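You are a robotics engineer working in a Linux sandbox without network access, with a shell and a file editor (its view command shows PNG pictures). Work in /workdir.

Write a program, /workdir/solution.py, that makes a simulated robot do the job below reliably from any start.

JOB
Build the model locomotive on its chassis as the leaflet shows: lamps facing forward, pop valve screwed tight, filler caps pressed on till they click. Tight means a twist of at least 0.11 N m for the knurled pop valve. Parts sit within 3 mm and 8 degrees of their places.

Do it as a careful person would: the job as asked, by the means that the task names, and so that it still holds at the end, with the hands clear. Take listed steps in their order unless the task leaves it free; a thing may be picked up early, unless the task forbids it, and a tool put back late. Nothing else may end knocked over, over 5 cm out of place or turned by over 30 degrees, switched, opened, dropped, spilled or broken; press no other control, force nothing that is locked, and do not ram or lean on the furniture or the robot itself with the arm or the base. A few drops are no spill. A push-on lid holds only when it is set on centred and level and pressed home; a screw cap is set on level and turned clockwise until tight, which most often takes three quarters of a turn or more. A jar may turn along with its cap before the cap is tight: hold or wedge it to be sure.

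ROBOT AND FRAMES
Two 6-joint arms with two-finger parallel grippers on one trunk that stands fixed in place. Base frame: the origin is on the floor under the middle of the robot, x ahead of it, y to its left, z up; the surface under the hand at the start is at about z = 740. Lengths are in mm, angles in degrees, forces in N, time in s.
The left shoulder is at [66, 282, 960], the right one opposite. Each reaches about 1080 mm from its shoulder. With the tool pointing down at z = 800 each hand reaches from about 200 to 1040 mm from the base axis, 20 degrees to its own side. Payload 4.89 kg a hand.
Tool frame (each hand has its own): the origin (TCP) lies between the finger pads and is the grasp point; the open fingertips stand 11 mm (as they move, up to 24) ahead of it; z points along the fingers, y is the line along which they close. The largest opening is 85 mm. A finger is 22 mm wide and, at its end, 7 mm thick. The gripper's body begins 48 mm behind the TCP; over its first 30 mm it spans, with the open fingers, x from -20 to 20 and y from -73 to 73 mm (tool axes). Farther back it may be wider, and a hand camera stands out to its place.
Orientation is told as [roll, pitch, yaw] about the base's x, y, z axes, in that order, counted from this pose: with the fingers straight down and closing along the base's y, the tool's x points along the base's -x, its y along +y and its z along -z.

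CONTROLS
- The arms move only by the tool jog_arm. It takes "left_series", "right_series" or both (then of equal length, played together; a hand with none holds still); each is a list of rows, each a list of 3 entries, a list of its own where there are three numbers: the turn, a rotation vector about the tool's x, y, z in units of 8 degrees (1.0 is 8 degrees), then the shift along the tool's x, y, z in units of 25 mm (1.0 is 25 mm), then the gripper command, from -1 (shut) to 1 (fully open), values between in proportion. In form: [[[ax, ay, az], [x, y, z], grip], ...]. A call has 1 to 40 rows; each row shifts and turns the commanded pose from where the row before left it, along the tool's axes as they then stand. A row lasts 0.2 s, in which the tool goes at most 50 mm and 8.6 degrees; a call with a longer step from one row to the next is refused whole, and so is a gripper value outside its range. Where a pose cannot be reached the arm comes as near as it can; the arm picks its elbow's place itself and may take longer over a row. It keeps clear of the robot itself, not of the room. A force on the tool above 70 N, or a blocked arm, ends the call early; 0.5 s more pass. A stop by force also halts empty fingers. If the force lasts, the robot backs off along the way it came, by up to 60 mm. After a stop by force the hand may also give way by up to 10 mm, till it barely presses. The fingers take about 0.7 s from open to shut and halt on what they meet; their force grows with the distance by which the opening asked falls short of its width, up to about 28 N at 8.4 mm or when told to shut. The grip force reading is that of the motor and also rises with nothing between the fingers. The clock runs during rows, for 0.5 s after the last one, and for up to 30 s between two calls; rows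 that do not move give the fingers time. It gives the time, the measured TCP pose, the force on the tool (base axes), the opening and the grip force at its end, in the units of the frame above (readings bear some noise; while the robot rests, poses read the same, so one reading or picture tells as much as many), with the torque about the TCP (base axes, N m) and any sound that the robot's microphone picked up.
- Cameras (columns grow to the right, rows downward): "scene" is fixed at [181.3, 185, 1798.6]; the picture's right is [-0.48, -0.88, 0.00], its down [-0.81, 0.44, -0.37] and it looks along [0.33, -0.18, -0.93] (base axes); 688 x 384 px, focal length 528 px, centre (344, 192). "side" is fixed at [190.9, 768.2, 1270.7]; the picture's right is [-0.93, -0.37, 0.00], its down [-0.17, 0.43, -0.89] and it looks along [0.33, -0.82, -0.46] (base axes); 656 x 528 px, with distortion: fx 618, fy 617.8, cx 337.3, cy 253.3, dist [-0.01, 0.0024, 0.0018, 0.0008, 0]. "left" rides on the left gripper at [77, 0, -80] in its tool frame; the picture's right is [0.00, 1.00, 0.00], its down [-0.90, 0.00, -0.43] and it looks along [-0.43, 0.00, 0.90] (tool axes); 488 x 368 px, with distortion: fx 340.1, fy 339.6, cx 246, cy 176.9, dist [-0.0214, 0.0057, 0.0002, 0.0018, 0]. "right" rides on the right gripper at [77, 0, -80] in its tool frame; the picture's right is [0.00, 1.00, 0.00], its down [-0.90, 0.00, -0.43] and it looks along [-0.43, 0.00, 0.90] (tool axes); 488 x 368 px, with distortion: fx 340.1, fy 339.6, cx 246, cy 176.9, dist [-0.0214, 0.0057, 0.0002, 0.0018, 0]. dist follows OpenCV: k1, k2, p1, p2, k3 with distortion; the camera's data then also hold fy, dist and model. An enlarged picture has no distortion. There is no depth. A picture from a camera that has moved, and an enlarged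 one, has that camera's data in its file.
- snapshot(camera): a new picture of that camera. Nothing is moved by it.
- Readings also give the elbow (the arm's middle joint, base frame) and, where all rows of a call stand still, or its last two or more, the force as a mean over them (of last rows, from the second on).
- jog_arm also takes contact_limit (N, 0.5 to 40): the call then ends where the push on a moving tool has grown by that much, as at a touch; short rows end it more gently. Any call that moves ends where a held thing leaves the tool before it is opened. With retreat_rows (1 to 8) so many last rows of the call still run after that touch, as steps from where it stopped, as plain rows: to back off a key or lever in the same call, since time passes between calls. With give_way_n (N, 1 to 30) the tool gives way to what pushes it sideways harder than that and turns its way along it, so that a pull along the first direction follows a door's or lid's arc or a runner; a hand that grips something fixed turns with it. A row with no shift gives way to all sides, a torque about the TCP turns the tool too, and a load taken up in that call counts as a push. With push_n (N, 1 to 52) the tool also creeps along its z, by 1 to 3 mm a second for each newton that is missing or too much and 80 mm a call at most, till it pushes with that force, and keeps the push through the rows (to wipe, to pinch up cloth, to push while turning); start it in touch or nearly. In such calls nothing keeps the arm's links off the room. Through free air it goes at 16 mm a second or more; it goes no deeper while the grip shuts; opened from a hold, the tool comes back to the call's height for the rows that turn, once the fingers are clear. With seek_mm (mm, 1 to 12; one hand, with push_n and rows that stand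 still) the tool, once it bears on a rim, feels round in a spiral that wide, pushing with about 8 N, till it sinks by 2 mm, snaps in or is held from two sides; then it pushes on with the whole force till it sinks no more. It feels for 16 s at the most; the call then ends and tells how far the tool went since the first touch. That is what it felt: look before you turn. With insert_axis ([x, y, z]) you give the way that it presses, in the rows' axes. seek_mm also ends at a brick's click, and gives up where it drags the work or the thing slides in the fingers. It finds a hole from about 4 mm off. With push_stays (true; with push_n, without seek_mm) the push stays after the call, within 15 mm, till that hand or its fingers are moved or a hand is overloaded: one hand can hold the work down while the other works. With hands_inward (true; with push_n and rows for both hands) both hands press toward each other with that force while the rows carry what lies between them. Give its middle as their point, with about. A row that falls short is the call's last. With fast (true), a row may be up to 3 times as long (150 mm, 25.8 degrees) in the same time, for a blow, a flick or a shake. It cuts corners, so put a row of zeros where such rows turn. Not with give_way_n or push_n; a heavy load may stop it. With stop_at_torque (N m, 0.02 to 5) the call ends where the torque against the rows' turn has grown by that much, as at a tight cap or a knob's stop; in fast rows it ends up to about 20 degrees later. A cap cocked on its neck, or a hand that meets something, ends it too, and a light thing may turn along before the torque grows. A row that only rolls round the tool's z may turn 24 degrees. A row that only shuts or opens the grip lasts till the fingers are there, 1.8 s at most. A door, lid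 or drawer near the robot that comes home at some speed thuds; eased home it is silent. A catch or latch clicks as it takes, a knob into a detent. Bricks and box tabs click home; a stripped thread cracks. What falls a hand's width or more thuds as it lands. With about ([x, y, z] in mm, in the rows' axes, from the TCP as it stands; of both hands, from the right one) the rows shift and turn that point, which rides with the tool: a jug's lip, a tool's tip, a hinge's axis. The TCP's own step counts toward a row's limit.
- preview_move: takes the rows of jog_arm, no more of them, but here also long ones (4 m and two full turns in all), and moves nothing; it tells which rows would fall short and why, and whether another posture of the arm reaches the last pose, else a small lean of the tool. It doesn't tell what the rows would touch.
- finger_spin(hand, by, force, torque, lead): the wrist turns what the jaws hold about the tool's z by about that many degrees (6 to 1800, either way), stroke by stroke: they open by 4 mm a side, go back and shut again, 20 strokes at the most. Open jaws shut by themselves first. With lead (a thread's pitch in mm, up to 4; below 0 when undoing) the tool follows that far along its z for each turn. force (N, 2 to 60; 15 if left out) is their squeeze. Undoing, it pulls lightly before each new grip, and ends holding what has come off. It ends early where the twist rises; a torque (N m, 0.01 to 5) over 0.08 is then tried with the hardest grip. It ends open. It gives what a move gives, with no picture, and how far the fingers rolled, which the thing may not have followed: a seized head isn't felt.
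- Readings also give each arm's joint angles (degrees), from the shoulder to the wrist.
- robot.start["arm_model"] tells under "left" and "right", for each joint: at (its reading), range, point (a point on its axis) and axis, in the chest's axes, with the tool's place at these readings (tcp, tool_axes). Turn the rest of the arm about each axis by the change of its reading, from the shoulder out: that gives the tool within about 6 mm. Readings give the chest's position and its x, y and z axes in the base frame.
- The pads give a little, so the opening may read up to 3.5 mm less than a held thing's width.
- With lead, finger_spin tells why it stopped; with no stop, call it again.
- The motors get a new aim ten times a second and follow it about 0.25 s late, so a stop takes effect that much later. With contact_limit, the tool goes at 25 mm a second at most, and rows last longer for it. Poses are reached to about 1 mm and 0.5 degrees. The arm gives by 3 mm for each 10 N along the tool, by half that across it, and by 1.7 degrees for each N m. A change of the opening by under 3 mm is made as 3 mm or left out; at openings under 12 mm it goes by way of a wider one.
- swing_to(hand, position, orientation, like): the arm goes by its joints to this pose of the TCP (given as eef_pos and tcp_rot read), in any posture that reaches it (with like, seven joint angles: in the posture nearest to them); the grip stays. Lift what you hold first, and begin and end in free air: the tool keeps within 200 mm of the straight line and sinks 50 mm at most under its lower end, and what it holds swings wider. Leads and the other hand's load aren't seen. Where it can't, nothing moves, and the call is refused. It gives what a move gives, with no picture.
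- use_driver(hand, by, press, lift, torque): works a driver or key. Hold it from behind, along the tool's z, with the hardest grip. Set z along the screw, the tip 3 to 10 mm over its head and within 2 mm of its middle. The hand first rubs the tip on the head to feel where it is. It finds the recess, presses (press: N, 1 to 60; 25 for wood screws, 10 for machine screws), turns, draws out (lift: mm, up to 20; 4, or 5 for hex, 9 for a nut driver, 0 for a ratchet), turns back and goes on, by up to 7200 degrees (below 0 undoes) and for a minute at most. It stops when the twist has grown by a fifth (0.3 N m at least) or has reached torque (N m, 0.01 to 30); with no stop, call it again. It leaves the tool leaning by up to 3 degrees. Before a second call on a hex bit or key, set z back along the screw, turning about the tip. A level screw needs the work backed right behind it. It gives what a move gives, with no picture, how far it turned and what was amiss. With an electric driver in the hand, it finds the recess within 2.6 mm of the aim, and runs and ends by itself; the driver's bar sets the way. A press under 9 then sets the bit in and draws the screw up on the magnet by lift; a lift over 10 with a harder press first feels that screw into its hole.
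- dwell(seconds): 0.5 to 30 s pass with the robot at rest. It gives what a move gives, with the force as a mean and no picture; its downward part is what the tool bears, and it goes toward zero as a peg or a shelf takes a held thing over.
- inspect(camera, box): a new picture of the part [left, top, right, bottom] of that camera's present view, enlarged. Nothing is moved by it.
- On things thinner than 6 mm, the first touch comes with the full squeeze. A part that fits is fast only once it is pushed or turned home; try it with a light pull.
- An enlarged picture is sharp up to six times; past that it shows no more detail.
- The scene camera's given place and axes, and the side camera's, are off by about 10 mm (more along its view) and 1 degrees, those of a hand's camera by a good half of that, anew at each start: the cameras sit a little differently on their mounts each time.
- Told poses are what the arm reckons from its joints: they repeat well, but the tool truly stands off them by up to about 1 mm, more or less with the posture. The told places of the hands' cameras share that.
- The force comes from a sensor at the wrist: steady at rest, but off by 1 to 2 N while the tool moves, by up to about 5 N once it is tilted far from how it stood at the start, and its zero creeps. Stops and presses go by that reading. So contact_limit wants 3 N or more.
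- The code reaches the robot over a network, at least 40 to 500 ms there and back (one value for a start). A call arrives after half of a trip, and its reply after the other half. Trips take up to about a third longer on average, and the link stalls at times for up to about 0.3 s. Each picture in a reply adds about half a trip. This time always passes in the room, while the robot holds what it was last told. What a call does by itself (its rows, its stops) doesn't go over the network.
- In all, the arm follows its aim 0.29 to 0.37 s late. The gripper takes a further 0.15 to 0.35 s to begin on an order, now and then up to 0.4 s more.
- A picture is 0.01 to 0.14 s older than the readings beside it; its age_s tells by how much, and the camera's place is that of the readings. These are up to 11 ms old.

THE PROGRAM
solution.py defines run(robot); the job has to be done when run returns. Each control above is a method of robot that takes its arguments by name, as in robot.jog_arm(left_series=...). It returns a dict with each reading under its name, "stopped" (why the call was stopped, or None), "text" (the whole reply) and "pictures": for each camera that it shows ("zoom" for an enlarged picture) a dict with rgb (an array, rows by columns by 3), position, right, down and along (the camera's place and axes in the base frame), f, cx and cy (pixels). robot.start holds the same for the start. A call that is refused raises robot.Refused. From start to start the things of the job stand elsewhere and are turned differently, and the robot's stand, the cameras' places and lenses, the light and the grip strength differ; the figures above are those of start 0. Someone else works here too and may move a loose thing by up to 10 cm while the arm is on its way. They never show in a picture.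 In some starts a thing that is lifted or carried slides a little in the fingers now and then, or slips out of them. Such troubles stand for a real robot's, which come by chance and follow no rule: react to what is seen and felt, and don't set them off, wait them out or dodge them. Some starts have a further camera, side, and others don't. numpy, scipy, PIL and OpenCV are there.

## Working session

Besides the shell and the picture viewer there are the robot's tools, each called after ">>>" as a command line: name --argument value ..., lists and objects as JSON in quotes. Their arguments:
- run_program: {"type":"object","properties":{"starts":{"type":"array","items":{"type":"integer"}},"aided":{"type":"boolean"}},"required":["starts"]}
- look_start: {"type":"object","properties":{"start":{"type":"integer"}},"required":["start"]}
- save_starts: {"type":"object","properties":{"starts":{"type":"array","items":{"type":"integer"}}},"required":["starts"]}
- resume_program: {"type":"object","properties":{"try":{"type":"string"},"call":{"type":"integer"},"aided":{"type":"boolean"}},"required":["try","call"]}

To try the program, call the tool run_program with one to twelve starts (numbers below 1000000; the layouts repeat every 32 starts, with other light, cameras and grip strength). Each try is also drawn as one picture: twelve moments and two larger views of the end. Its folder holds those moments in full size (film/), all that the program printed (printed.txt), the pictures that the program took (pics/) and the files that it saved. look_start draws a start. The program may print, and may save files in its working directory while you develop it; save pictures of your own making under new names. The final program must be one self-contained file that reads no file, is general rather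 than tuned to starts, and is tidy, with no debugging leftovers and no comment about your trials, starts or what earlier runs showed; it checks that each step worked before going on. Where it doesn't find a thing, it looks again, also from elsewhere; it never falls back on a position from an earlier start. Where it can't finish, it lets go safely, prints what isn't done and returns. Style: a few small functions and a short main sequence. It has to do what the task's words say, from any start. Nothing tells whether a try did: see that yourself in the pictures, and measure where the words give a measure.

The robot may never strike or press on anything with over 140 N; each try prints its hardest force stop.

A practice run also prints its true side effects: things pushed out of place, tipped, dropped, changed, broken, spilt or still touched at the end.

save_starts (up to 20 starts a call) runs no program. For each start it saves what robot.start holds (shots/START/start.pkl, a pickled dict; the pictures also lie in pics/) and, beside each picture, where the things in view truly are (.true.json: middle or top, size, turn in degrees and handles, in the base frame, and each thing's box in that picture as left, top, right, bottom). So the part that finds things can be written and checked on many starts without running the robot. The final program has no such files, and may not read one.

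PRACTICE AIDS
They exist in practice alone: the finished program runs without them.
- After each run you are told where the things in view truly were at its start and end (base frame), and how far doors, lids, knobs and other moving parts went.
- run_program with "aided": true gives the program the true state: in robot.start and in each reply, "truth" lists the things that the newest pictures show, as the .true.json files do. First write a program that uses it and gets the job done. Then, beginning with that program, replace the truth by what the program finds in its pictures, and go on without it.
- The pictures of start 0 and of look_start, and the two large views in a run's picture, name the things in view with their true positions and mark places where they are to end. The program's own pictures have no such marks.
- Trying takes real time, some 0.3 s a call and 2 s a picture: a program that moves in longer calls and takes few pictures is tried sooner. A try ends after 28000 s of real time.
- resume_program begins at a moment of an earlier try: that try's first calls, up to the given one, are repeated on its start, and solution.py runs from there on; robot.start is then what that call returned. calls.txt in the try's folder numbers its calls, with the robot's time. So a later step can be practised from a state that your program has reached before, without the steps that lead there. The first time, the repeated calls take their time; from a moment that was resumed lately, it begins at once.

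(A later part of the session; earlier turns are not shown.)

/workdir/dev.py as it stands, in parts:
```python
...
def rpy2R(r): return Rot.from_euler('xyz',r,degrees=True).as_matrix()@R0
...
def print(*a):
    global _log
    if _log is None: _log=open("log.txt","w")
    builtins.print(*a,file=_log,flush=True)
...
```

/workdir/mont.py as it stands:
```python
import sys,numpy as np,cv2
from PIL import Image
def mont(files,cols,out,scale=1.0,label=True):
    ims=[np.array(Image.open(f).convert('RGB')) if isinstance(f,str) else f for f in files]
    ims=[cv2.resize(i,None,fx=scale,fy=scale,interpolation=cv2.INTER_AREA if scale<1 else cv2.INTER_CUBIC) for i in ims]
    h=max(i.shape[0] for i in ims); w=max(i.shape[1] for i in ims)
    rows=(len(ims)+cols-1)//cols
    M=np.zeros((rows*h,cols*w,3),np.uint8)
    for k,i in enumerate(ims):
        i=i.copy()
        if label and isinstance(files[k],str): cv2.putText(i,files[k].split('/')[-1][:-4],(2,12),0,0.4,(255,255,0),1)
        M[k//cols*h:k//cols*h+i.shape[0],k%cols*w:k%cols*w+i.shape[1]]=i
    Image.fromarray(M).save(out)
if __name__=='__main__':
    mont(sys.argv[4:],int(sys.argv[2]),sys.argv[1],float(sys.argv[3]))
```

View /workdir/v/a.png

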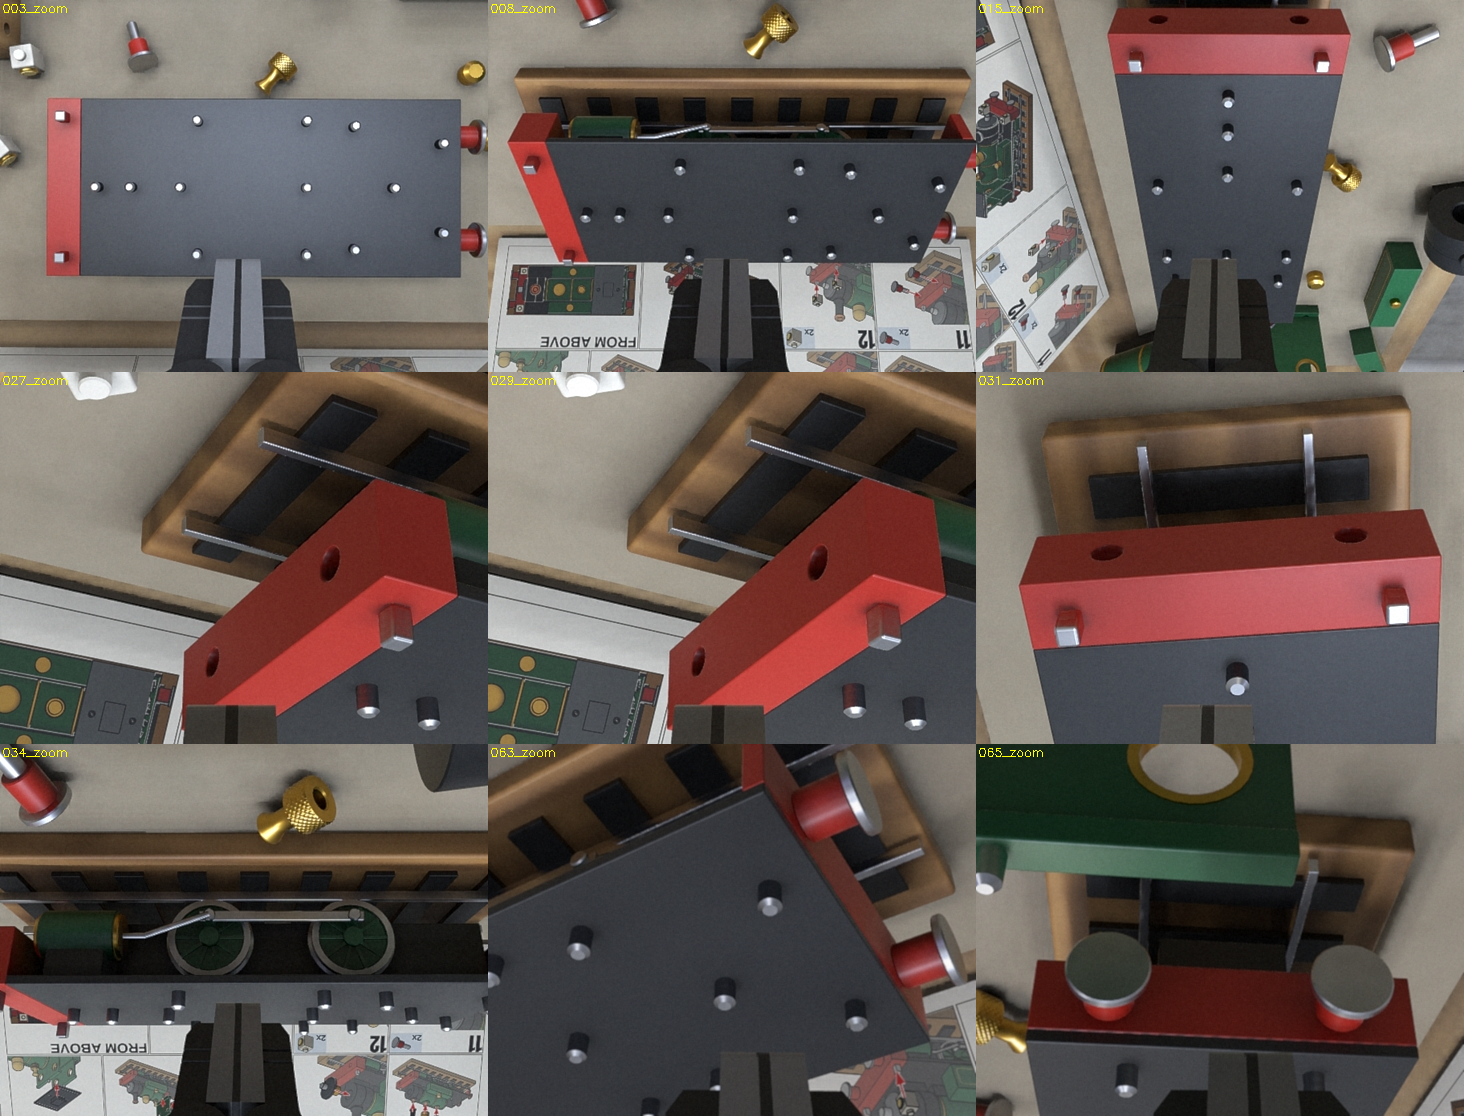

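View /workdir/v/b.png

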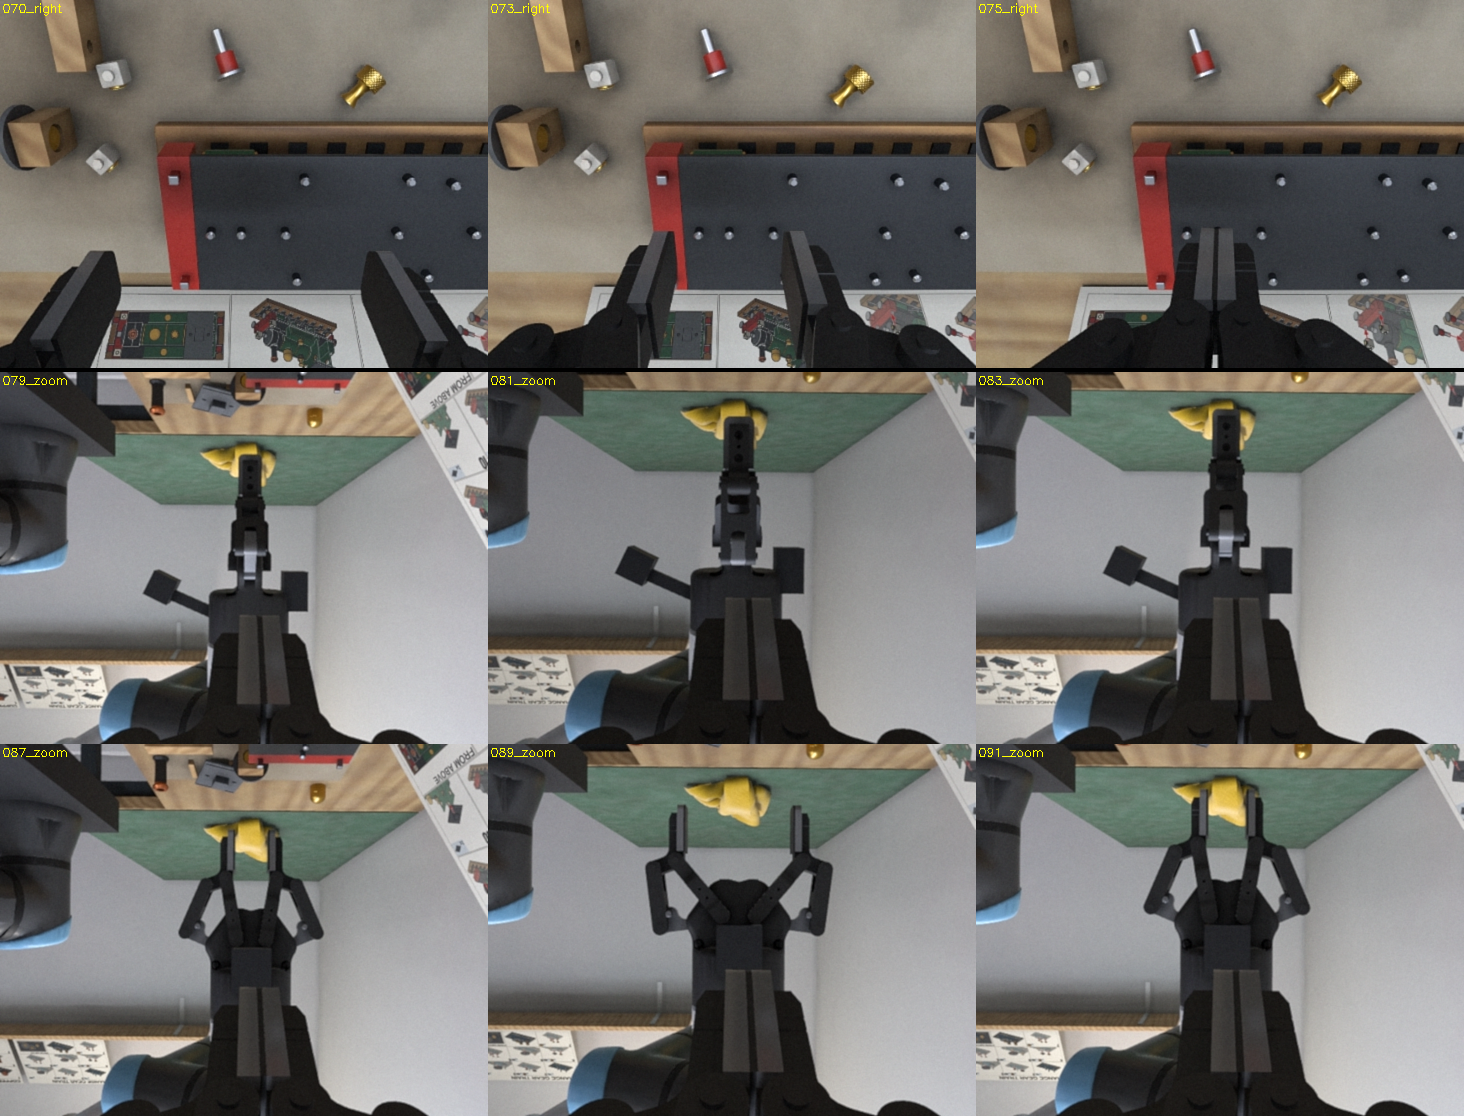

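```bash
cd /workdir; sed -n 11,16p runs/006_start14/log.txt | cut -c1-260; python3 -c "
import pickle,numpy as np
S=pickle.load(open('runs/006_start14/shots.pkl','rb'))
from dev import *
import builtins
for p in S[:26:2]:
    h=p['cam']; t=np.array(p['read'][h+'_eef_pos']); R=rpy2R(p['read'][h+'_tcp_rot'])
    builtins.print(h,np.round(R.T@(p['position']-t),1),np.round(R.T@p['along'],4),np.round(R.T@p['right'],4),p['f'],p['cx'],p['cy'])
"
```

```text
right go [403.3  44.7 962.6] err [-0.8  0.2  0.4] [-0.19  0.47  0.23] n 7 real 0.7 t 24.2 F [-0.3, 1.6, 0.2] J [48.3, 17.6, 0.0, 98.3, 114.4, 109.4, 93.2]
right go [ 382.2 -218.2  897.9] err [-0.3  7.   1. ] [ 0.36  0.2  -2.22] n 10 real 0.8 t 27.1 F [1.2, 2.7, 0.2] J [2.6, -12.1, 0.0, 159.5, 179.3, 75.8, -20.9]
right go [ 471.4 -292.8  876. ] err [-88.6  81.4  23. ] [ -8.6    6.08 -56.59] n 8 real 0.3 t 28.2 F [1.1, 2.4, 0.4] J [2.5, -12.0, 0.0, 159.3, 179.0, 75.5, -21.5]
right go [ 478.9 -186.7  951.6] err [-0.3 -0.3  0. ] [ 0.17 -0.32  0.08] n 8 real 0.7 t 30.8 F [0.1, 0.1, 0.2] J [10.5, 1.0, 0.0, 118.9, 121.5, 85.5, -74.5]
right go [349.7 -35.  866. ] err [-0.3  0.   0.3] [ 0.21 -0.    0.11] n 12 real 0.9 t 34.1 F [0.8, 3.4, 0.9] J [53.3, 21.7, 0.0, 138.0, 190.4, 124.1, 43.7]
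right go [ 400 -330 1000] err [-0.2  1.1  1.2] [-0.1  0.   0. ] n 8 real 0.7 t 36.6 F [0.7, -0.1, -0.7] J [-7.3, -20.6, 0.0, 127.7, 107.1, 90.1, -7.3]
right [ 77.5   1.6 -80.6] [-4.285e-01  8.000e-04  9.035e-01] [-5.0e-04  1.0e+00 -1.1e-03] 474.4 245.4 186.7
right [ 77.    1.6 -80.7] [-4.313e-01 -2.000e-04  9.022e-01] [1.e-04 1.e+00 1.e-04] 474.4 245.4 186.7
right [ 75.1   0.6 -80.7] [-4.302e-01  5.000e-04  9.027e-01] [ 5.e-04  1.e+00 -3.e-04] 474.4 245.4 186.7
right [ 75.4   0.6 -81.4] [-4.313e-01  6.000e-04  9.022e-01] [-2.e-04  1.e+00 -7.e-04] 474.4 245.4 186.7
right [ 78.9  -0.3 -80.9] [-4.294e-01 -7.000e-04  9.031e-01] [4.e-04 1.e+00 1.e-03] 474.4 245.4 186.7
right [ 76.2   1.6 -80.6] [-0.4296 -0.0014  0.9031] [-9.0000e-04  1.0001e+00  1.1000e-03] 957.2 245.8 187.3
right [ 74.8   0.7 -80.6] [-4.300e-01 -2.000e-04  9.028e-01] [-4.e-04  1.e+00  1.e-04] 957.2 245.8 187.3
left [ 78.    0.5 -80. ] [-4.287e-01 -5.000e-04  9.035e-01] [4.e-04 1.e+00 7.e-04] 474.4 245.4 186.7
left [ 78.1   0.3 -80.7] [-4.305e-01  1.000e-04  9.026e-01] [-8.e-04  1.e+00 -6.e-04] 474.4 245.4 186.7
left [ 76.7  -0.8 -80.2] [-0.4299 -0.0014  0.9029] [-8.0e-04  1.0e+00  1.1e-03] 474.4 245.4 186.7
left [ 77.4  -1.1 -80.2] [-0.4306 -0.0011  0.9025] [-9.e-04  1.e+00  8.e-04] 474.4 245.4 186.7
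left [ 77.1   1.3 -80.4] [-4.312e-01 -4.000e-04  9.023e-01] [-8.e-04  1.e+00 -0.e+00] 474.4 245.4 186.7
left [ 77.8  -1.  -80.6] [-4.296e-01  5.000e-04  9.031e-01] [-1.e-04  1.e+00 -7.e-04] 866.8 245.6 187.1
```

```bash
cd /workdir; cat > tri.py <<'EOF'
import pickle,numpy as np,cv2
from dev import proj
def ray(p,u,v):
    d=p['along']+p['right']*(u-p['cx'])/p['f']+p['down']*(v-p['cy'])/p['f']; return d/np.linalg.norm(d)
def tri(obs):
    A=np.zeros((3,3));b=np.zeros(3)
    for p,u,v in obs:
        d=ray(p,u,v);M=np.eye(3)-np.outer(d,d);A+=M;b+=M@p['position']
    return np.linalg.solve(A,b)
def onz(p,u,v,z):
    d=ray(p,u,v); return p['position']+d*(z-p['position'][2])/d[2]
EOF
python3 -c "
from tri import *
S=pickle.load(open('runs/006_start14/shots.pkl','rb'))
a,b,c=S[0],S[2],S[5]
X=tri([(a,82,99),(b,549-488,141),(c,1342-976,73)]);print(X)
print(tri([(a,48,99),(b,509-488,141),(c,1350-976,34)]))
z=X[2]
for u,v in [(48,99),(48,276),(82,99),(460,99),(460,276)]: print(onz(a,u,v,z).round(1))
print('pegs')
for u,v in [(61,116),(61,257),(95,187),(129,187),(179,187),(197,120),(197,255),(306,121),(306,255),(307,187),(356,126),(356,250),(396,188),(444,143),(444,233)]: print(onz(a,u,v,z+8).round(1))
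"

```

```text
[ 429.51187761 -128.71882449  823.73237148]
[ 429.47161529 -148.51107144  824.3935311 ]
[ 431.  -149.2  823.7]
[ 534.5 -148.8  823.7]
[ 431.  -129.3  823.7]
[430.5  91.4 823.7]
[533.6  91.6 823.7]
pegs
[ 442.2 -138.4  831.7]
[ 522.2 -138.1  831.7]
[ 482.4 -118.9  831.7]
[482.4 -99.6 831.7]
[482.3 -71.2 831.7]
[444.2 -61.1 831.7]
[520.8 -60.9 831.7]
[4.447e+02 7.000e-01 8.317e+02]
[520.6   0.9 831.7]
[482.1   1.4 831.7]
[447.4  29.  831.7]
[517.7  29.2 831.7]
[482.5  51.7 831.7]
[456.9  78.8 831.7]
[507.9  78.9 831.7]
```

```bash
mkdir -p /workdir/src; cd /workdir; cat > src/10_geometry.py <<'EOF'
# ---------------------------------------------------------------- poses

X, Y, Z = np.eye(3)
DOWN = np.diag([-1.0, 1.0, -1.0])       # tool axes with the fingers straight down


def unit(v):
    v = np.asarray(v, float)
    return v / np.maximum(np.linalg.norm(v, axis=-1, keepdims=True), 1e-12)


def turn(axis, degrees):
    return cv2.Rodrigues(unit(axis) * np.radians(degrees))[0]


def turn_vector(rotation):
    """Rotation vector in degrees."""
    return Rotation.from_matrix(rotation[:3, :3]).as_rotvec(degrees=True)


def pose(position=(0, 0, 0), rotation=np.eye(3)):
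    T = np.eye(4)
    T[:3, :3], T[:3, 3] = rotation, position
    return T


def inverse(T):
    return pose(-T[:3, :3].T @ T[:3, 3], T[:3, :3].T)


def apply(T, points):
    return np.asarray(points, float) @ T[:3, :3].T + T[:3, 3]


def shifted(T, offset):
    return pose(T[:3, 3] + offset, T[:3, :3])


def nudged(T, step, pivot):
    """T shifted by step[:3] (mm) and turned by step[3:] (degrees) about a point."""
    R = cv2.Rodrigues(np.radians(step[3:6]))[0]
    return pose(pivot + step[:3] - R @ pivot, R) @ T


def angle_between(a, b):
    return np.degrees(np.arccos(np.clip(np.sum(unit(a) * unit(b), -1), -1, 1)))


def aligning(a, b):
    """The least rotation that takes direction a to direction b."""
    axis = np.cross(a, b)
    if np.linalg.norm(axis) < 1e-9:
        axis = np.cross(a, X if abs(unit(a)[0]) < 0.9 else Y)
    return turn(axis, angle_between(a, b))


def spaced(low, high, step, least=1):
    """Middles of equal intervals of about the given length."""
    count = max(least, int(abs(high - low) / step + 0.37))
    return low + (np.arange(count) + 0.5) * (high - low) / count


def grid(*values):
    return np.stack(np.meshgrid(*values, indexing="ij"), -1).reshape(-1, len(values))


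# ---------------------------------------------------------------- shapes

@dataclass
class Piece:
    """A convex solid, or a mere marking if it has no planes."""
    edges: np.ndarray                   # point, tangent
    planes: np.ndarray = None           # normal, offset
    skin: np.ndarray = None             # point, normal
    colour: int = 0
    cone: np.ndarray = None             # both ends of the axis, both radii


def line(a, b, step=2.0):
    a, b = np.array(a, float), np.array(b, float)
    points = a + np.outer(spaced(0, 1, step / np.linalg.norm(b - a), 2), b - a)
    return np.hstack([points, np.tile(unit(b - a), (len(points), 1))])


def spokes(axis, count):
    angles = (np.arange(count) + 0.5) * 2 * np.pi / count
    u = np.roll(axis, 1)
    return np.outer(np.cos(angles), u) + np.outer(np.sin(angles), np.cross(axis, u))


def ring(centre, axis, radius):
    out = spokes(axis, max(10, int(radius * 3.1)))
    return [Piece(np.hstack([centre + radius * out, np.cross(axis, out)]))]


def box(colour, *spans):
    low, high = np.array(spans, float).T
    edges, skin = [], []
    for k in range(3):
        for a in grid(*[spans[i] if i != k else [low[k]] for i in range(3)]):
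            edges.append(line(a, a + (high - low) * np.eye(3)[k]))
        for side, sign in ((low, -1), (high, 1)):
            face = grid(*[spaced(*spans[i], 2.5) if i != k else [side[k]] for i in range(3)])
            skin.append(np.hstack([face, np.tile(sign * np.eye(3)[k], (len(face), 1))]))
    planes = np.vstack([np.c_[np.eye(3), high], np.c_[-np.eye(3), -low]])
    return [Piece(np.vstack(edges), planes, np.vstack(skin), colour)]


def turned(colour, origin, axis, *profile, smooth=False):
    """A solid of revolution; the profile lists (way along the axis, radius)."""
    pieces = []
    for (s0, r0), (s1, r1) in zip(profile, profile[1:]):
        if s0 == s1:
            continue
        a, b = origin + s0 * axis, origin + s1 * axis
        slope = (r0 - r1) / (s1 - s0)
        out = spokes(axis, 16)
        normals = unit(out + slope * axis)
        planes = np.vstack([np.c_[normals, np.sum(normals * (a + 0.98 * r0 * out), 1)],
                            np.r_[axis, axis @ b], np.r_[-axis, -axis @ a]])
        skin = []
        for t in spaced(0, 1, 2.5 / np.hypot(s1 - s0, r1 - r0)):
            r = r0 + t * (r1 - r0)
            out = spokes(axis, max(6, int(r * 2.51)))
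            skin.append(np.c_[a + t * (b - a) + r * out, unit(out + slope * axis)])
        for end, radius, sign in ((a, r0, -1), (b, r1, 1)):
            for r in spaced(0, radius, 2.5):
                out = spokes(axis, max(3, int(r * 2.51)))
                skin.append(np.c_[end + r * out, np.tile(sign * axis, (len(out), 1))])
        rims = [ring(a, axis, r0)[0].edges, ring(b, axis, r1)[0].edges]
        edges = np.zeros((0, 6)) if smooth else np.vstack(rims)
        pieces.append(Piece(edges, planes, np.vstack(skin), colour, np.r_[a, b, r0, r1]))
    return pieces


class Shape:
    """A rigid thing put together from pieces, in its own frame."""

    def __init__(self, pieces):
        solids = [p for p in pieces if p.planes is not None]
        self.planes = np.vstack([p.planes for p in solids])
        self.first_plane = np.cumsum([0] + [len(p.planes) for p in solids])[:-1]
        self.cones = [p.cone for p in solids if p.cone is not None]
        edges = np.vstack([p.edges for p in pieces])
        edges = edges[np.sort(np.unique(edges.round(5), axis=0, return_index=True)[1])]
        self.edges = edges[self.distance(edges[:, :3]) > -0.1]
        skin = np.vstack([np.c_[p.skin, np.full(len(p.skin), p.colour)] for p in solids])
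        self.skin = skin[self.distance(skin[:, :3] + 0.3 * skin[:, 3:6]) > 0]
        self.cloud = np.vstack([self.skin[:, :3], self.edges[:, :3]])
        self.centre = (self.cloud.min(0) + self.cloud.max(0)) / 2
        self.radius = np.linalg.norm(self.cloud - self.centre, axis=1).max()
        self.hull = self.cloud[ConvexHull(self.cloud).vertices]

    def distance(self, points):
        """Distance from the surface, never too large; negative inside."""
        over = points @ self.planes[:, :3].T - self.planes[:, 3]
        return np.maximum.reduceat(over, self.first_plane, axis=1).min(1)

    def hides(self, eye, points, slack=0.6):
        """Which points the shape hides from the eye."""
        rays = points - eye
        length = np.linalg.norm(rays, axis=1, keepdims=True)
        rate = (rays / length) @ self.planes[:, :3].T
        rate[np.abs(rate) < 1e-9] = 1e-9
        reach = (self.planes[:, 3] - 0.03 - self.planes[:, :3] @ eye) / rate
        enter = np.maximum.reduceat(np.where(rate < 0, reach, 0), self.first_plane, axis=1)
        leave = np.minimum.reduceat(np.where(rate > 0, reach, 1e9), self.first_plane, axis=1)
        return np.any((enter < leave) & (enter < length - slack), axis=1)

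    def outline(self, eye):
        """Points and tangents of all edges, the rounded contours among them, as seen from the eye."""
        found = [self.edges]
        for cone in self.cones:
            a, b, (r0, r1) = cone[:3], cone[3:6], cone[6:]
            length = np.linalg.norm(b - a)
            axis = (b - a) / length
            along = (eye - a) @ axis
            across = eye - a - along * axis
            cos = (r0 + (r1 - r0) * along / length) / max(np.linalg.norm(across), 1e-6)
            if abs(cos) < 1:
                u = unit(across)
                for sign in (-1, 1):
                    out = cos * u + sign * np.sqrt(1 - cos ** 2) * np.cross(axis, u)
                    found.append(line(a + r0 * out, b + r1 * out, 1.5))
        return np.vstack(found)
EOF
cat > src/00_head.py <<'EOF'
from dataclasses import dataclass, field

import cv2
import numpy as np
from scipy.optimize import least_squares
from scipy.spatial import ConvexHull, cKDTree
from scipy.spatial.transform import Rotation
EOF
cat > lab.py <<'EOF'
"""dev-only measuring tools"""
import pickle,copy
for f in ('00_head','10_geometry'): exec(open(f'/workdir/src/{f}.py').read())
from PIL import Image
from mont import mont
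GREY,GREEN,RED,BRASS,COPPER,WHITE,BLACK,STEEL,WOOD=range(9)
class V:
    def __init__(s,p,fix=np.eye(4)):
        s.p=p; s.rgb=p['rgb']; R=np.c_[p['right'],p['down'],p['along']]; u,_,vt=np.linalg.svd(R)
        s.told=pose(p['position'],u@vt); s.T=s.told@fix; s.f=p['f']; s.c=np.array([p['cx'],p['cy']])
        s.img=cv2.GaussianBlur(np.log(s.rgb.astype(np.float32)+25),(0,0),0.8)
    def proj(s,P):
        q=apply(inverse(s.T),P); return s.c+s.f*q[...,:2]/q[...,2:]
def seen(shape,T,v):
    eye=apply(inverse(T),v.T[:3,3]); E=shape.outline(eye); uv=v.proj(apply(T,E[:,:3]))
    h,w=v.rgb.shape[:2]
    return E,(~shape.hides(eye,E[:,:3]))&(uv[:,0]>3)&(uv[:,1]>3)&(uv[:,0]<w-4)&(uv[:,1]<h-4)
def search(v,T,E,sig):
    P=apply(T,E[:,:3]); uv=v.proj(P); t=unit(v.proj(P+0.1*E[:,3:]@T[:3,:3].T)-uv); n=np.c_[-t[:,1],t[:,0]]
    L=int(2*sig)+2; s=np.arange(-L,L+1)
    prof=0
    for k in (-1.5,0,1.5):
        m=(uv[:,None]+s[None,:,None]*n[:,None]+k*t[:,None]).astype(np.float32)
        prof=prof+cv2.remap(v.img,m[...,0],m[...,1],cv2.INTER_LINEAR,borderMode=cv2.BORDER_REPLICATE)/3
    g=np.linalg.norm(prof[:,2:]-prof[:,:-2],axis=2); s=s[1:-1]
    pk=(g[:,1:-1]>=g[:,2:])&(g[:,1:-1]>=g[:,:-2])
    sc=pk*(g[:,1:-1]/(g[:,1:-1]+0.25))*np.exp(-0.5*(s[1:-1]/sig)**2)
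    k=sc.argmax(1)+1; i=np.arange(len(k)); a,b,c=g[i,k-1],g[i,k],g[i,k+1]
    off=s[k]+np.clip(0.5*(a-c)/np.minimum(a-2*b+c,-1e-6),-1,1)
    w=np.clip((b-0.04)/0.15,0,1)*(sc.max(1)>0)
    return uv+off[:,None]*n,n,w,off
def fit(shape,T,views,sigs=(12,8,5,3,2,1.5)):
    for sig in sigs:
      for rep in range(2):
        obs=[]
        for v in views:
            E,ok=seen(shape,T,v); E=E[ok]; obs.append((v,E,)+search(v,T,E,sig)[:3])
        c=apply(T,shape.centre)
        def res(x):
            Tx=nudged(T,x,c); return np.concatenate([w*np.sum((v.proj(apply(Tx,E[:,:3]))-q)*n,1) for v,E,q,n,w in obs]+[x*0.3])
        r=least_squares(res,np.zeros(6),loss='cauchy',f_scale=sig/2,max_nfev=6); T=nudged(T,r.x,c)
    return T
def draw(v,items,scale=1):
    im=cv2.resize(v.rgb,None,fx=scale,fy=scale,interpolation=cv2.INTER_CUBIC)
    for shape,T in items:
        E,ok=seen(shape,T,v)
        for u in v.proj(apply(T,E[ok,:3])): cv2.circle(im,tuple(np.round((u+.5)*scale-.5).astype(int)),0 if scale<2 else 1,(0,255,255),-1)
    return im
def fitshape(build,par,free,Ts,views,sigs=(4,3,2,1.5,1.5),perview=1.0,masks=None):
    """Ts: one pose a view; they are tied by a weak prior"""
    par=dict(par); Ts=list(Ts); nv=len(views)
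    for sig in sigs:
        sh=Shape(build(**par)); A=[];b=[]
        dsh=[Shape(build(**{**par,k:par[k]+1e-3})) for k in free]
        for j,(v,T) in enumerate(zip(views,Ts)):
            E,ok=seen(sh,T,v); q,n,w,off=search(v,T,E[ok],sig); w=w/(1+(off/(sig/2))**2)**.5
            uv=v.proj(apply(T,E[ok,:3])); J=np.zeros((ok.sum(),len(free)+6*nv+6)); eye=apply(inverse(T),v.T[:3,3])
            for i,d in enumerate(dsh):
                E2=d.outline(eye); idx=cKDTree(E2[:,:3]).query(E[ok,:3])
                J[:,i]=np.where(idx[0]<0.01,np.sum((v.proj(apply(T,E2[idx[1],:3]))-uv)*n,1)/1e-3,0)
            c=apply(T,sh.centre)
            for i in range(6):
                J[:,len(free)+6*j+i]=J[:,-6+i]=np.sum((v.proj(apply(nudged(T,np.eye(6)[i]*1e-3,c),E[ok,:3]))-uv)*n,1)/1e-3
            A.append(J*w[:,None]); b.append(off*w)
        A=np.vstack(A);b=np.concatenate(b)
        reg=np.r_[np.full(len(free),.5),np.tile([5,5,5,30,30,30],nv)*perview,np.full(6,.3)]
        H=A.T@A+np.diag(reg**2); x=np.linalg.solve(H,A.T@b)
        for i,k in enumerate(free): par[k]+=x[i]
        Ts=[nudged(T,x[len(free)+6*j:][:6]+x[-6:],apply(T,sh.centre)) for j,T in enumerate(Ts)]
    sd=np.sqrt(np.diag(np.linalg.inv(H)))
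    print(' '.join(f'{k}={par[k]:.2f}'+('?' if sd[i]>.3 else '') for i,k in enumerate(free)),'rms',np.sqrt(np.mean(b**2)).round(2))
    return par,Ts
def load(run): return pickle.load(open(f'/workdir/runs/{run}/shots.pkl','rb'))
EOF
cat > m_ch.py <<'EOF'
from lab import *
def chassis(w=52,rear=-120,front=120,beam=100,bh=28,hy=32,hz=-14,hr=4.5,ph=8,pr=3,s1=90,s2=70,b1=42,b2=-31,ty=38,t1=32,t2=-31,fx=-59,fy=36,gx=-82,kx=-109,ky=26,lx=110,ly=40,lh=9,lw=3,th=4,ch=1):
    P=box(BLACK,(rear,beam),(-w,w),(-th,0))+box(RED,(beam,front),(-w,w),(-bh,0))
    pegs=[(s1,0),(s2,0),(b1,0),(b2,0),(gx,0)]+[(x,s*y) for s in(-1,1) for x,y in((t1,ty),(t2,ty),(fx,fy),(kx,ky))]
    for x,y in pegs: P+=turned(STEEL,np.array([x,y,0.]),Z,(0,pr),(ph-ch,pr),(ph,pr-ch))
    for s in (-1,1):
        P+=box(STEEL,(lx-lw,lx+lw),(s*ly-lw,s*ly+lw),(0,lh))+ring(np.array([front,s*hy,hz]),X,hr)
    return P
if __name__=='__main__':
    S=load('006_start14')
    views=[V(p) for p in S if p['tag']=='ch']
    sh=Shape(chassis()); T0=pose([482.4,-29,824],turn(Z,-90))
    Ts=[fit(sh,T0,[v]) for v in views]
    for T in Ts: print(T[:3,3].round(1),turn_vector(T@inverse(T0)).round(2))
    mont([draw(v,[(sh,T)]) for v,T in zip(views,Ts)][::2][:9],3,'v/a.png')
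    pickle.dump(Ts,open('v/Ts.pkl','wb'))
EOF
time python3 m_ch.py
```

```text
[482.3 -29.9 825.4] [ 0.64 -0.01 -0.03]
[480.7 -30.2 825. ] [ 0.15 -0.23  0.01]
[479.1 -29.9 825.5] [ 0.17 -0.18  0.07]
[481.4 -28.  825.2] [ 0.87 -0.22  0.1 ]
[480.6 -26.5 825.3] [ 0.13  1.08 -0.05]
[480.8 -26.7 825.3] [ 0.54  0.24 -0.03]
[480.7 -25.1 824.8] [ 0.34  0.99 -0.02]
[478.5 -30.6 825.4] [-0.4  -0.46  0.07]
[477.  -30.2 825.2] [-0.4   0.33 -0.02]
[477.2 -28.7 826.4] [-0.23  0.22  0.02]
[478.7 -26.  828.6] [ 0.19  0.22 -0.41]
[475.7 -26.2 827.1] [ 0.23  0.14 -0.33]
[473.5 -25.9 825.7] [ 0.33  0.17 -0.31]
[479.3 -25.1 826.7] [-0.17 -0.33 -0.53]
[482.2 -26.6 827.1] [ 0.11 -0.08 -0.38]
[482.5 -25.2 825.5] [ 0.12 -0.03 -0.36]
[482.4 -28.8 828.3] [-0.04  1.34 -0.42]
[473.7 -29.6 827.3] [ 0.65  0.09 -0.32]
[475.  -32.7 827.9] [-0.44 -0.16 -0.42]
[472.4 -30.9 826. ] [ 0.49  0.3  -0.16]
real	0m13.245s
user	0m21.556s
sys	0m1.701s
```

View /workdir/v/a.png

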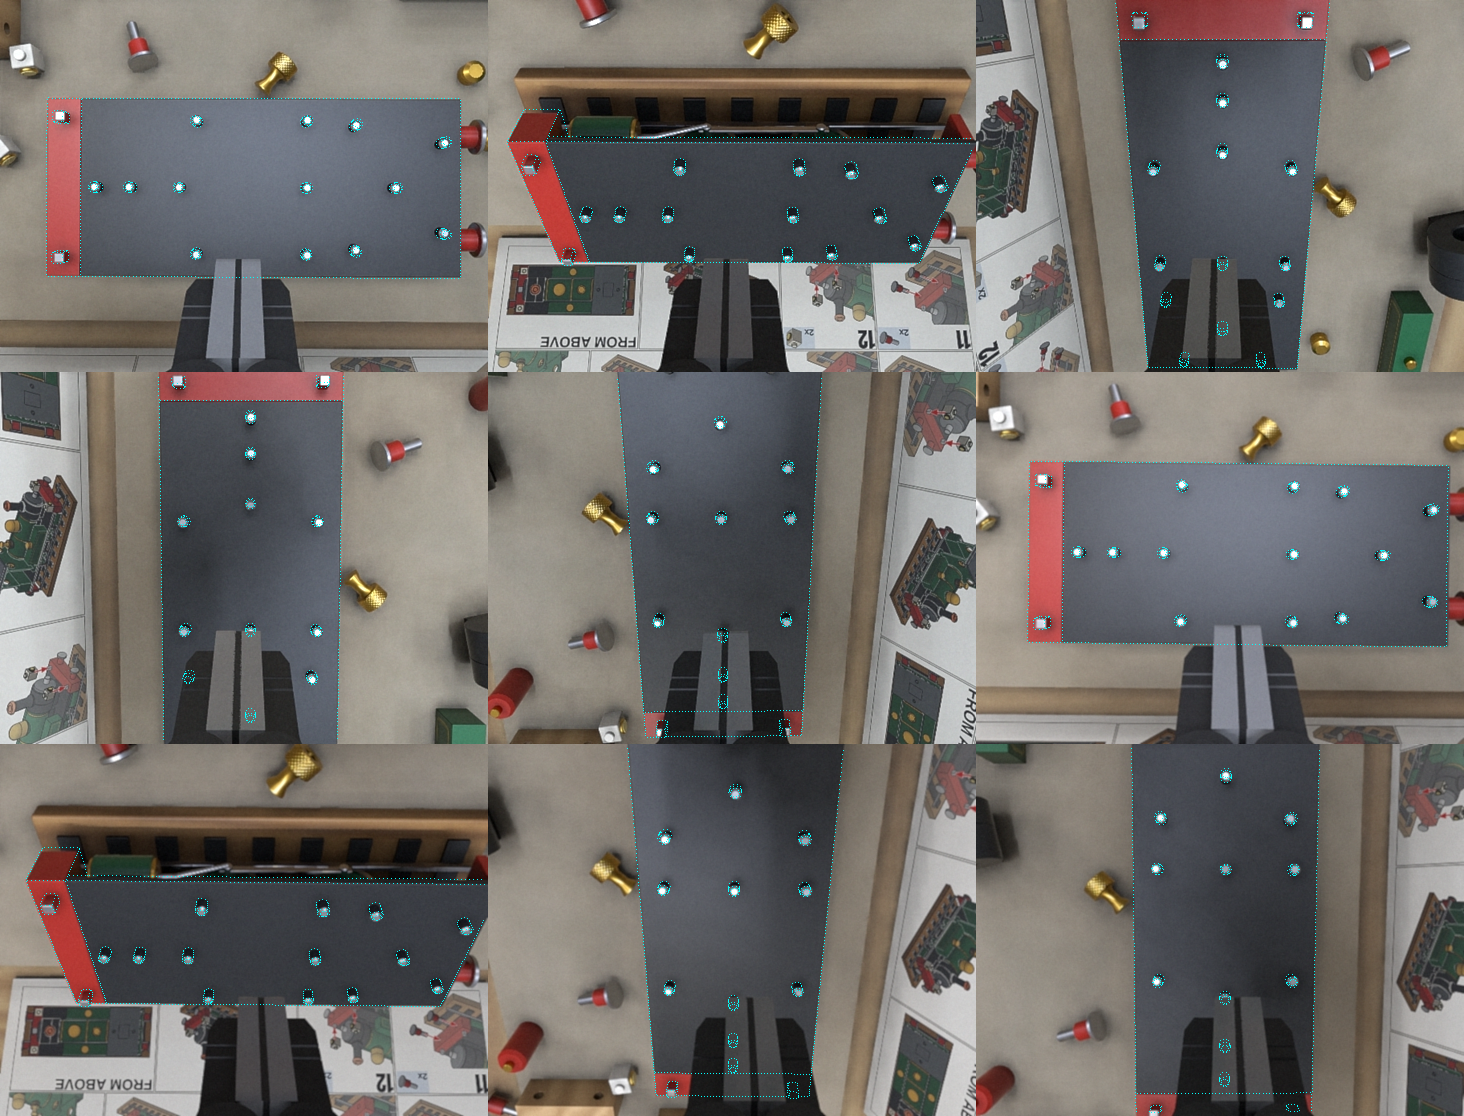

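```bash
cd /workdir; export OMP_NUM_THREADS=1 OPENBLAS_NUM_THREADS=1; cat > m2.py <<'EOF'
from m_ch import *
import inspect,dev
S=load('006_start14')
views=[V(p) for p in S if p['tag'] in('ch',)]
Ts=pickle.load(open('v/Ts.pkl','rb'))
par={k:v.default for k,v in inspect.signature(chassis).parameters.items()}
par['bh']=24
ex=[V(p) for p in S if p['tag'] in('front','side','rear')]
sh=Shape(chassis(**par))
Te=[fit(sh,Ts[5] if v.p['cam']=='right' else Ts[12],[v],(20,12,8,5,3,2)) for v in ex]
par,Ts=fitshape(chassis,par,[k for k in par if k not in('rear','front')],Ts+Te,views+ex,perview=0.1)
sh=Shape(chassis(**par))
mont([draw(v,[(sh,T)]) for v,T in zip(views+ex,Ts)][20:],3,'v/a.png')
pickle.dump((par,Ts),open('v/Ts2.pkl','wb'))
K=np.array([[x,y,z] for x in(-100,0,100) for y in(-50,50) for z in(0,10)],float)
for mode in('cam','tcp'):
  for h,sl in(('right',slice(0,10)),('left',slice(10,20))):
    vs=views[sl];obs=[v.proj(apply(T,K)) for v,T in zip(vs,Ts[sl])]
    a=np.radians(25.5); M=pose([77,0,-80],np.c_[Y,[-np.cos(a),0,-np.sin(a)],[-np.sin(a),0,np.cos(a)]])
    told=[v.told if mode=='cam' else pose(v.p['read'][h+'_eef_pos'],dev.rpy2R(v.p['read'][h+'_tcp_rot']))@M for v in vs]
    def res(x):
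        fix=nudged(np.eye(4),x[:6],np.zeros(3)); T=nudged(Ts[0],x[6:12],Ts[0][:3,3]); out=[]
        for v,t,o in zip(vs,told,obs):
            q=apply(inverse(t@fix)@T,K*(1+x[12]/100)); out.append(v.c+v.f*q[:,:2]/q[:,2:]-o)
        return np.ravel(out)
    for sc in (0,1):
        r=least_squares(lambda x:res(x*np.r_[np.ones(12),sc]),np.zeros(13)); T=nudged(Ts[0],r.x[6:12],Ts[0][:3,3])
        print(mode,h,'fix',r.x[:6].round(2),'scale%',r.x[12].round(2),'T',T[:3,3].round(2),turn_vector(T@turn(Z,90).T.T.tolist().__class__(turn(Z,90).tolist()) if 0 else T[:3,:3]@turn(Z,90)).round(2),'rms px',np.sqrt(np.mean(r.fun**2)).round(2))
EOF
time python3 m2.py
```

```text
w=51.74 beam=100.69 bh=24.86 hy=31.33 hz=-13.26 hr=4.01 ph=6.72 pr=2.51 s1=89.87 s2=70.36 b1=42.03 b2=-30.18 ty=38.11 t1=32.28 t2=-30.25 fx=-57.59 fy=35.23 gx=-80.05 kx=-107.40 ky=25.43 lx=109.40 ly=40.03 lh=8.54 lw=2.65 th=3.29 ch=-0.05 rms 0.38
cam right fix [ 2.15 -0.92  4.07  0.51 -0.05 -0.13] scale% 0.0 T [478.73 -27.33 821.15] [-0.11  0.2   0.07] rms px 0.31
cam right fix [  2.42  -1.14 -17.86   0.48  -0.07  -0.05] scale% 7.46 T [478.46 -26.91 822.53] [-0.08  0.19 -0.01] rms px 0.28
cam left fix [-3.65 -0.05  8.78 -0.05 -0.01 -0.22] scale% 0.0 T [478.72 -29.05 820.72] [ 0.04  0.14 -0.19] rms px 0.31
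cam left fix [-4.390e+00 -4.000e-02 -3.538e+01 -6.000e-02  2.000e-02 -3.200e-01] scale% 15.22 T [478.27 -28.18 823.66] [ 0.01  0.15 -0.09] rms px 0.28
tcp right fix [ 2.5  -1.03  4.05  0.49 -0.12 -0.03] scale% 0.0 T [479.37 -29.22 820.39] [-0.13  0.11 -0.04] rms px 0.42
tcp right fix [  2.71  -1.2  -13.27   0.48  -0.13   0.04] scale% 5.9 T [479.16 -28.88 821.48] [-0.1   0.11 -0.1 ] rms px 0.41
tcp left fix [-3.32 -0.16  8.94 -0.06 -0.07 -0.1 ] scale% 0.0 T [480.09 -29.19 820.2 ] [-0.01  0.11 -0.32] rms px 0.42
tcp left fix [-4.260e+00 -1.300e-01 -5.061e+01 -7.000e-02 -3.000e-02 -2.500e-01] scale% 20.52 T [479.5  -28.02 824.16] [-0.04  0.12 -0.17] rms px 0.39
real	0m27.978s
user	0m26.145s
sys	0m1.794s
```

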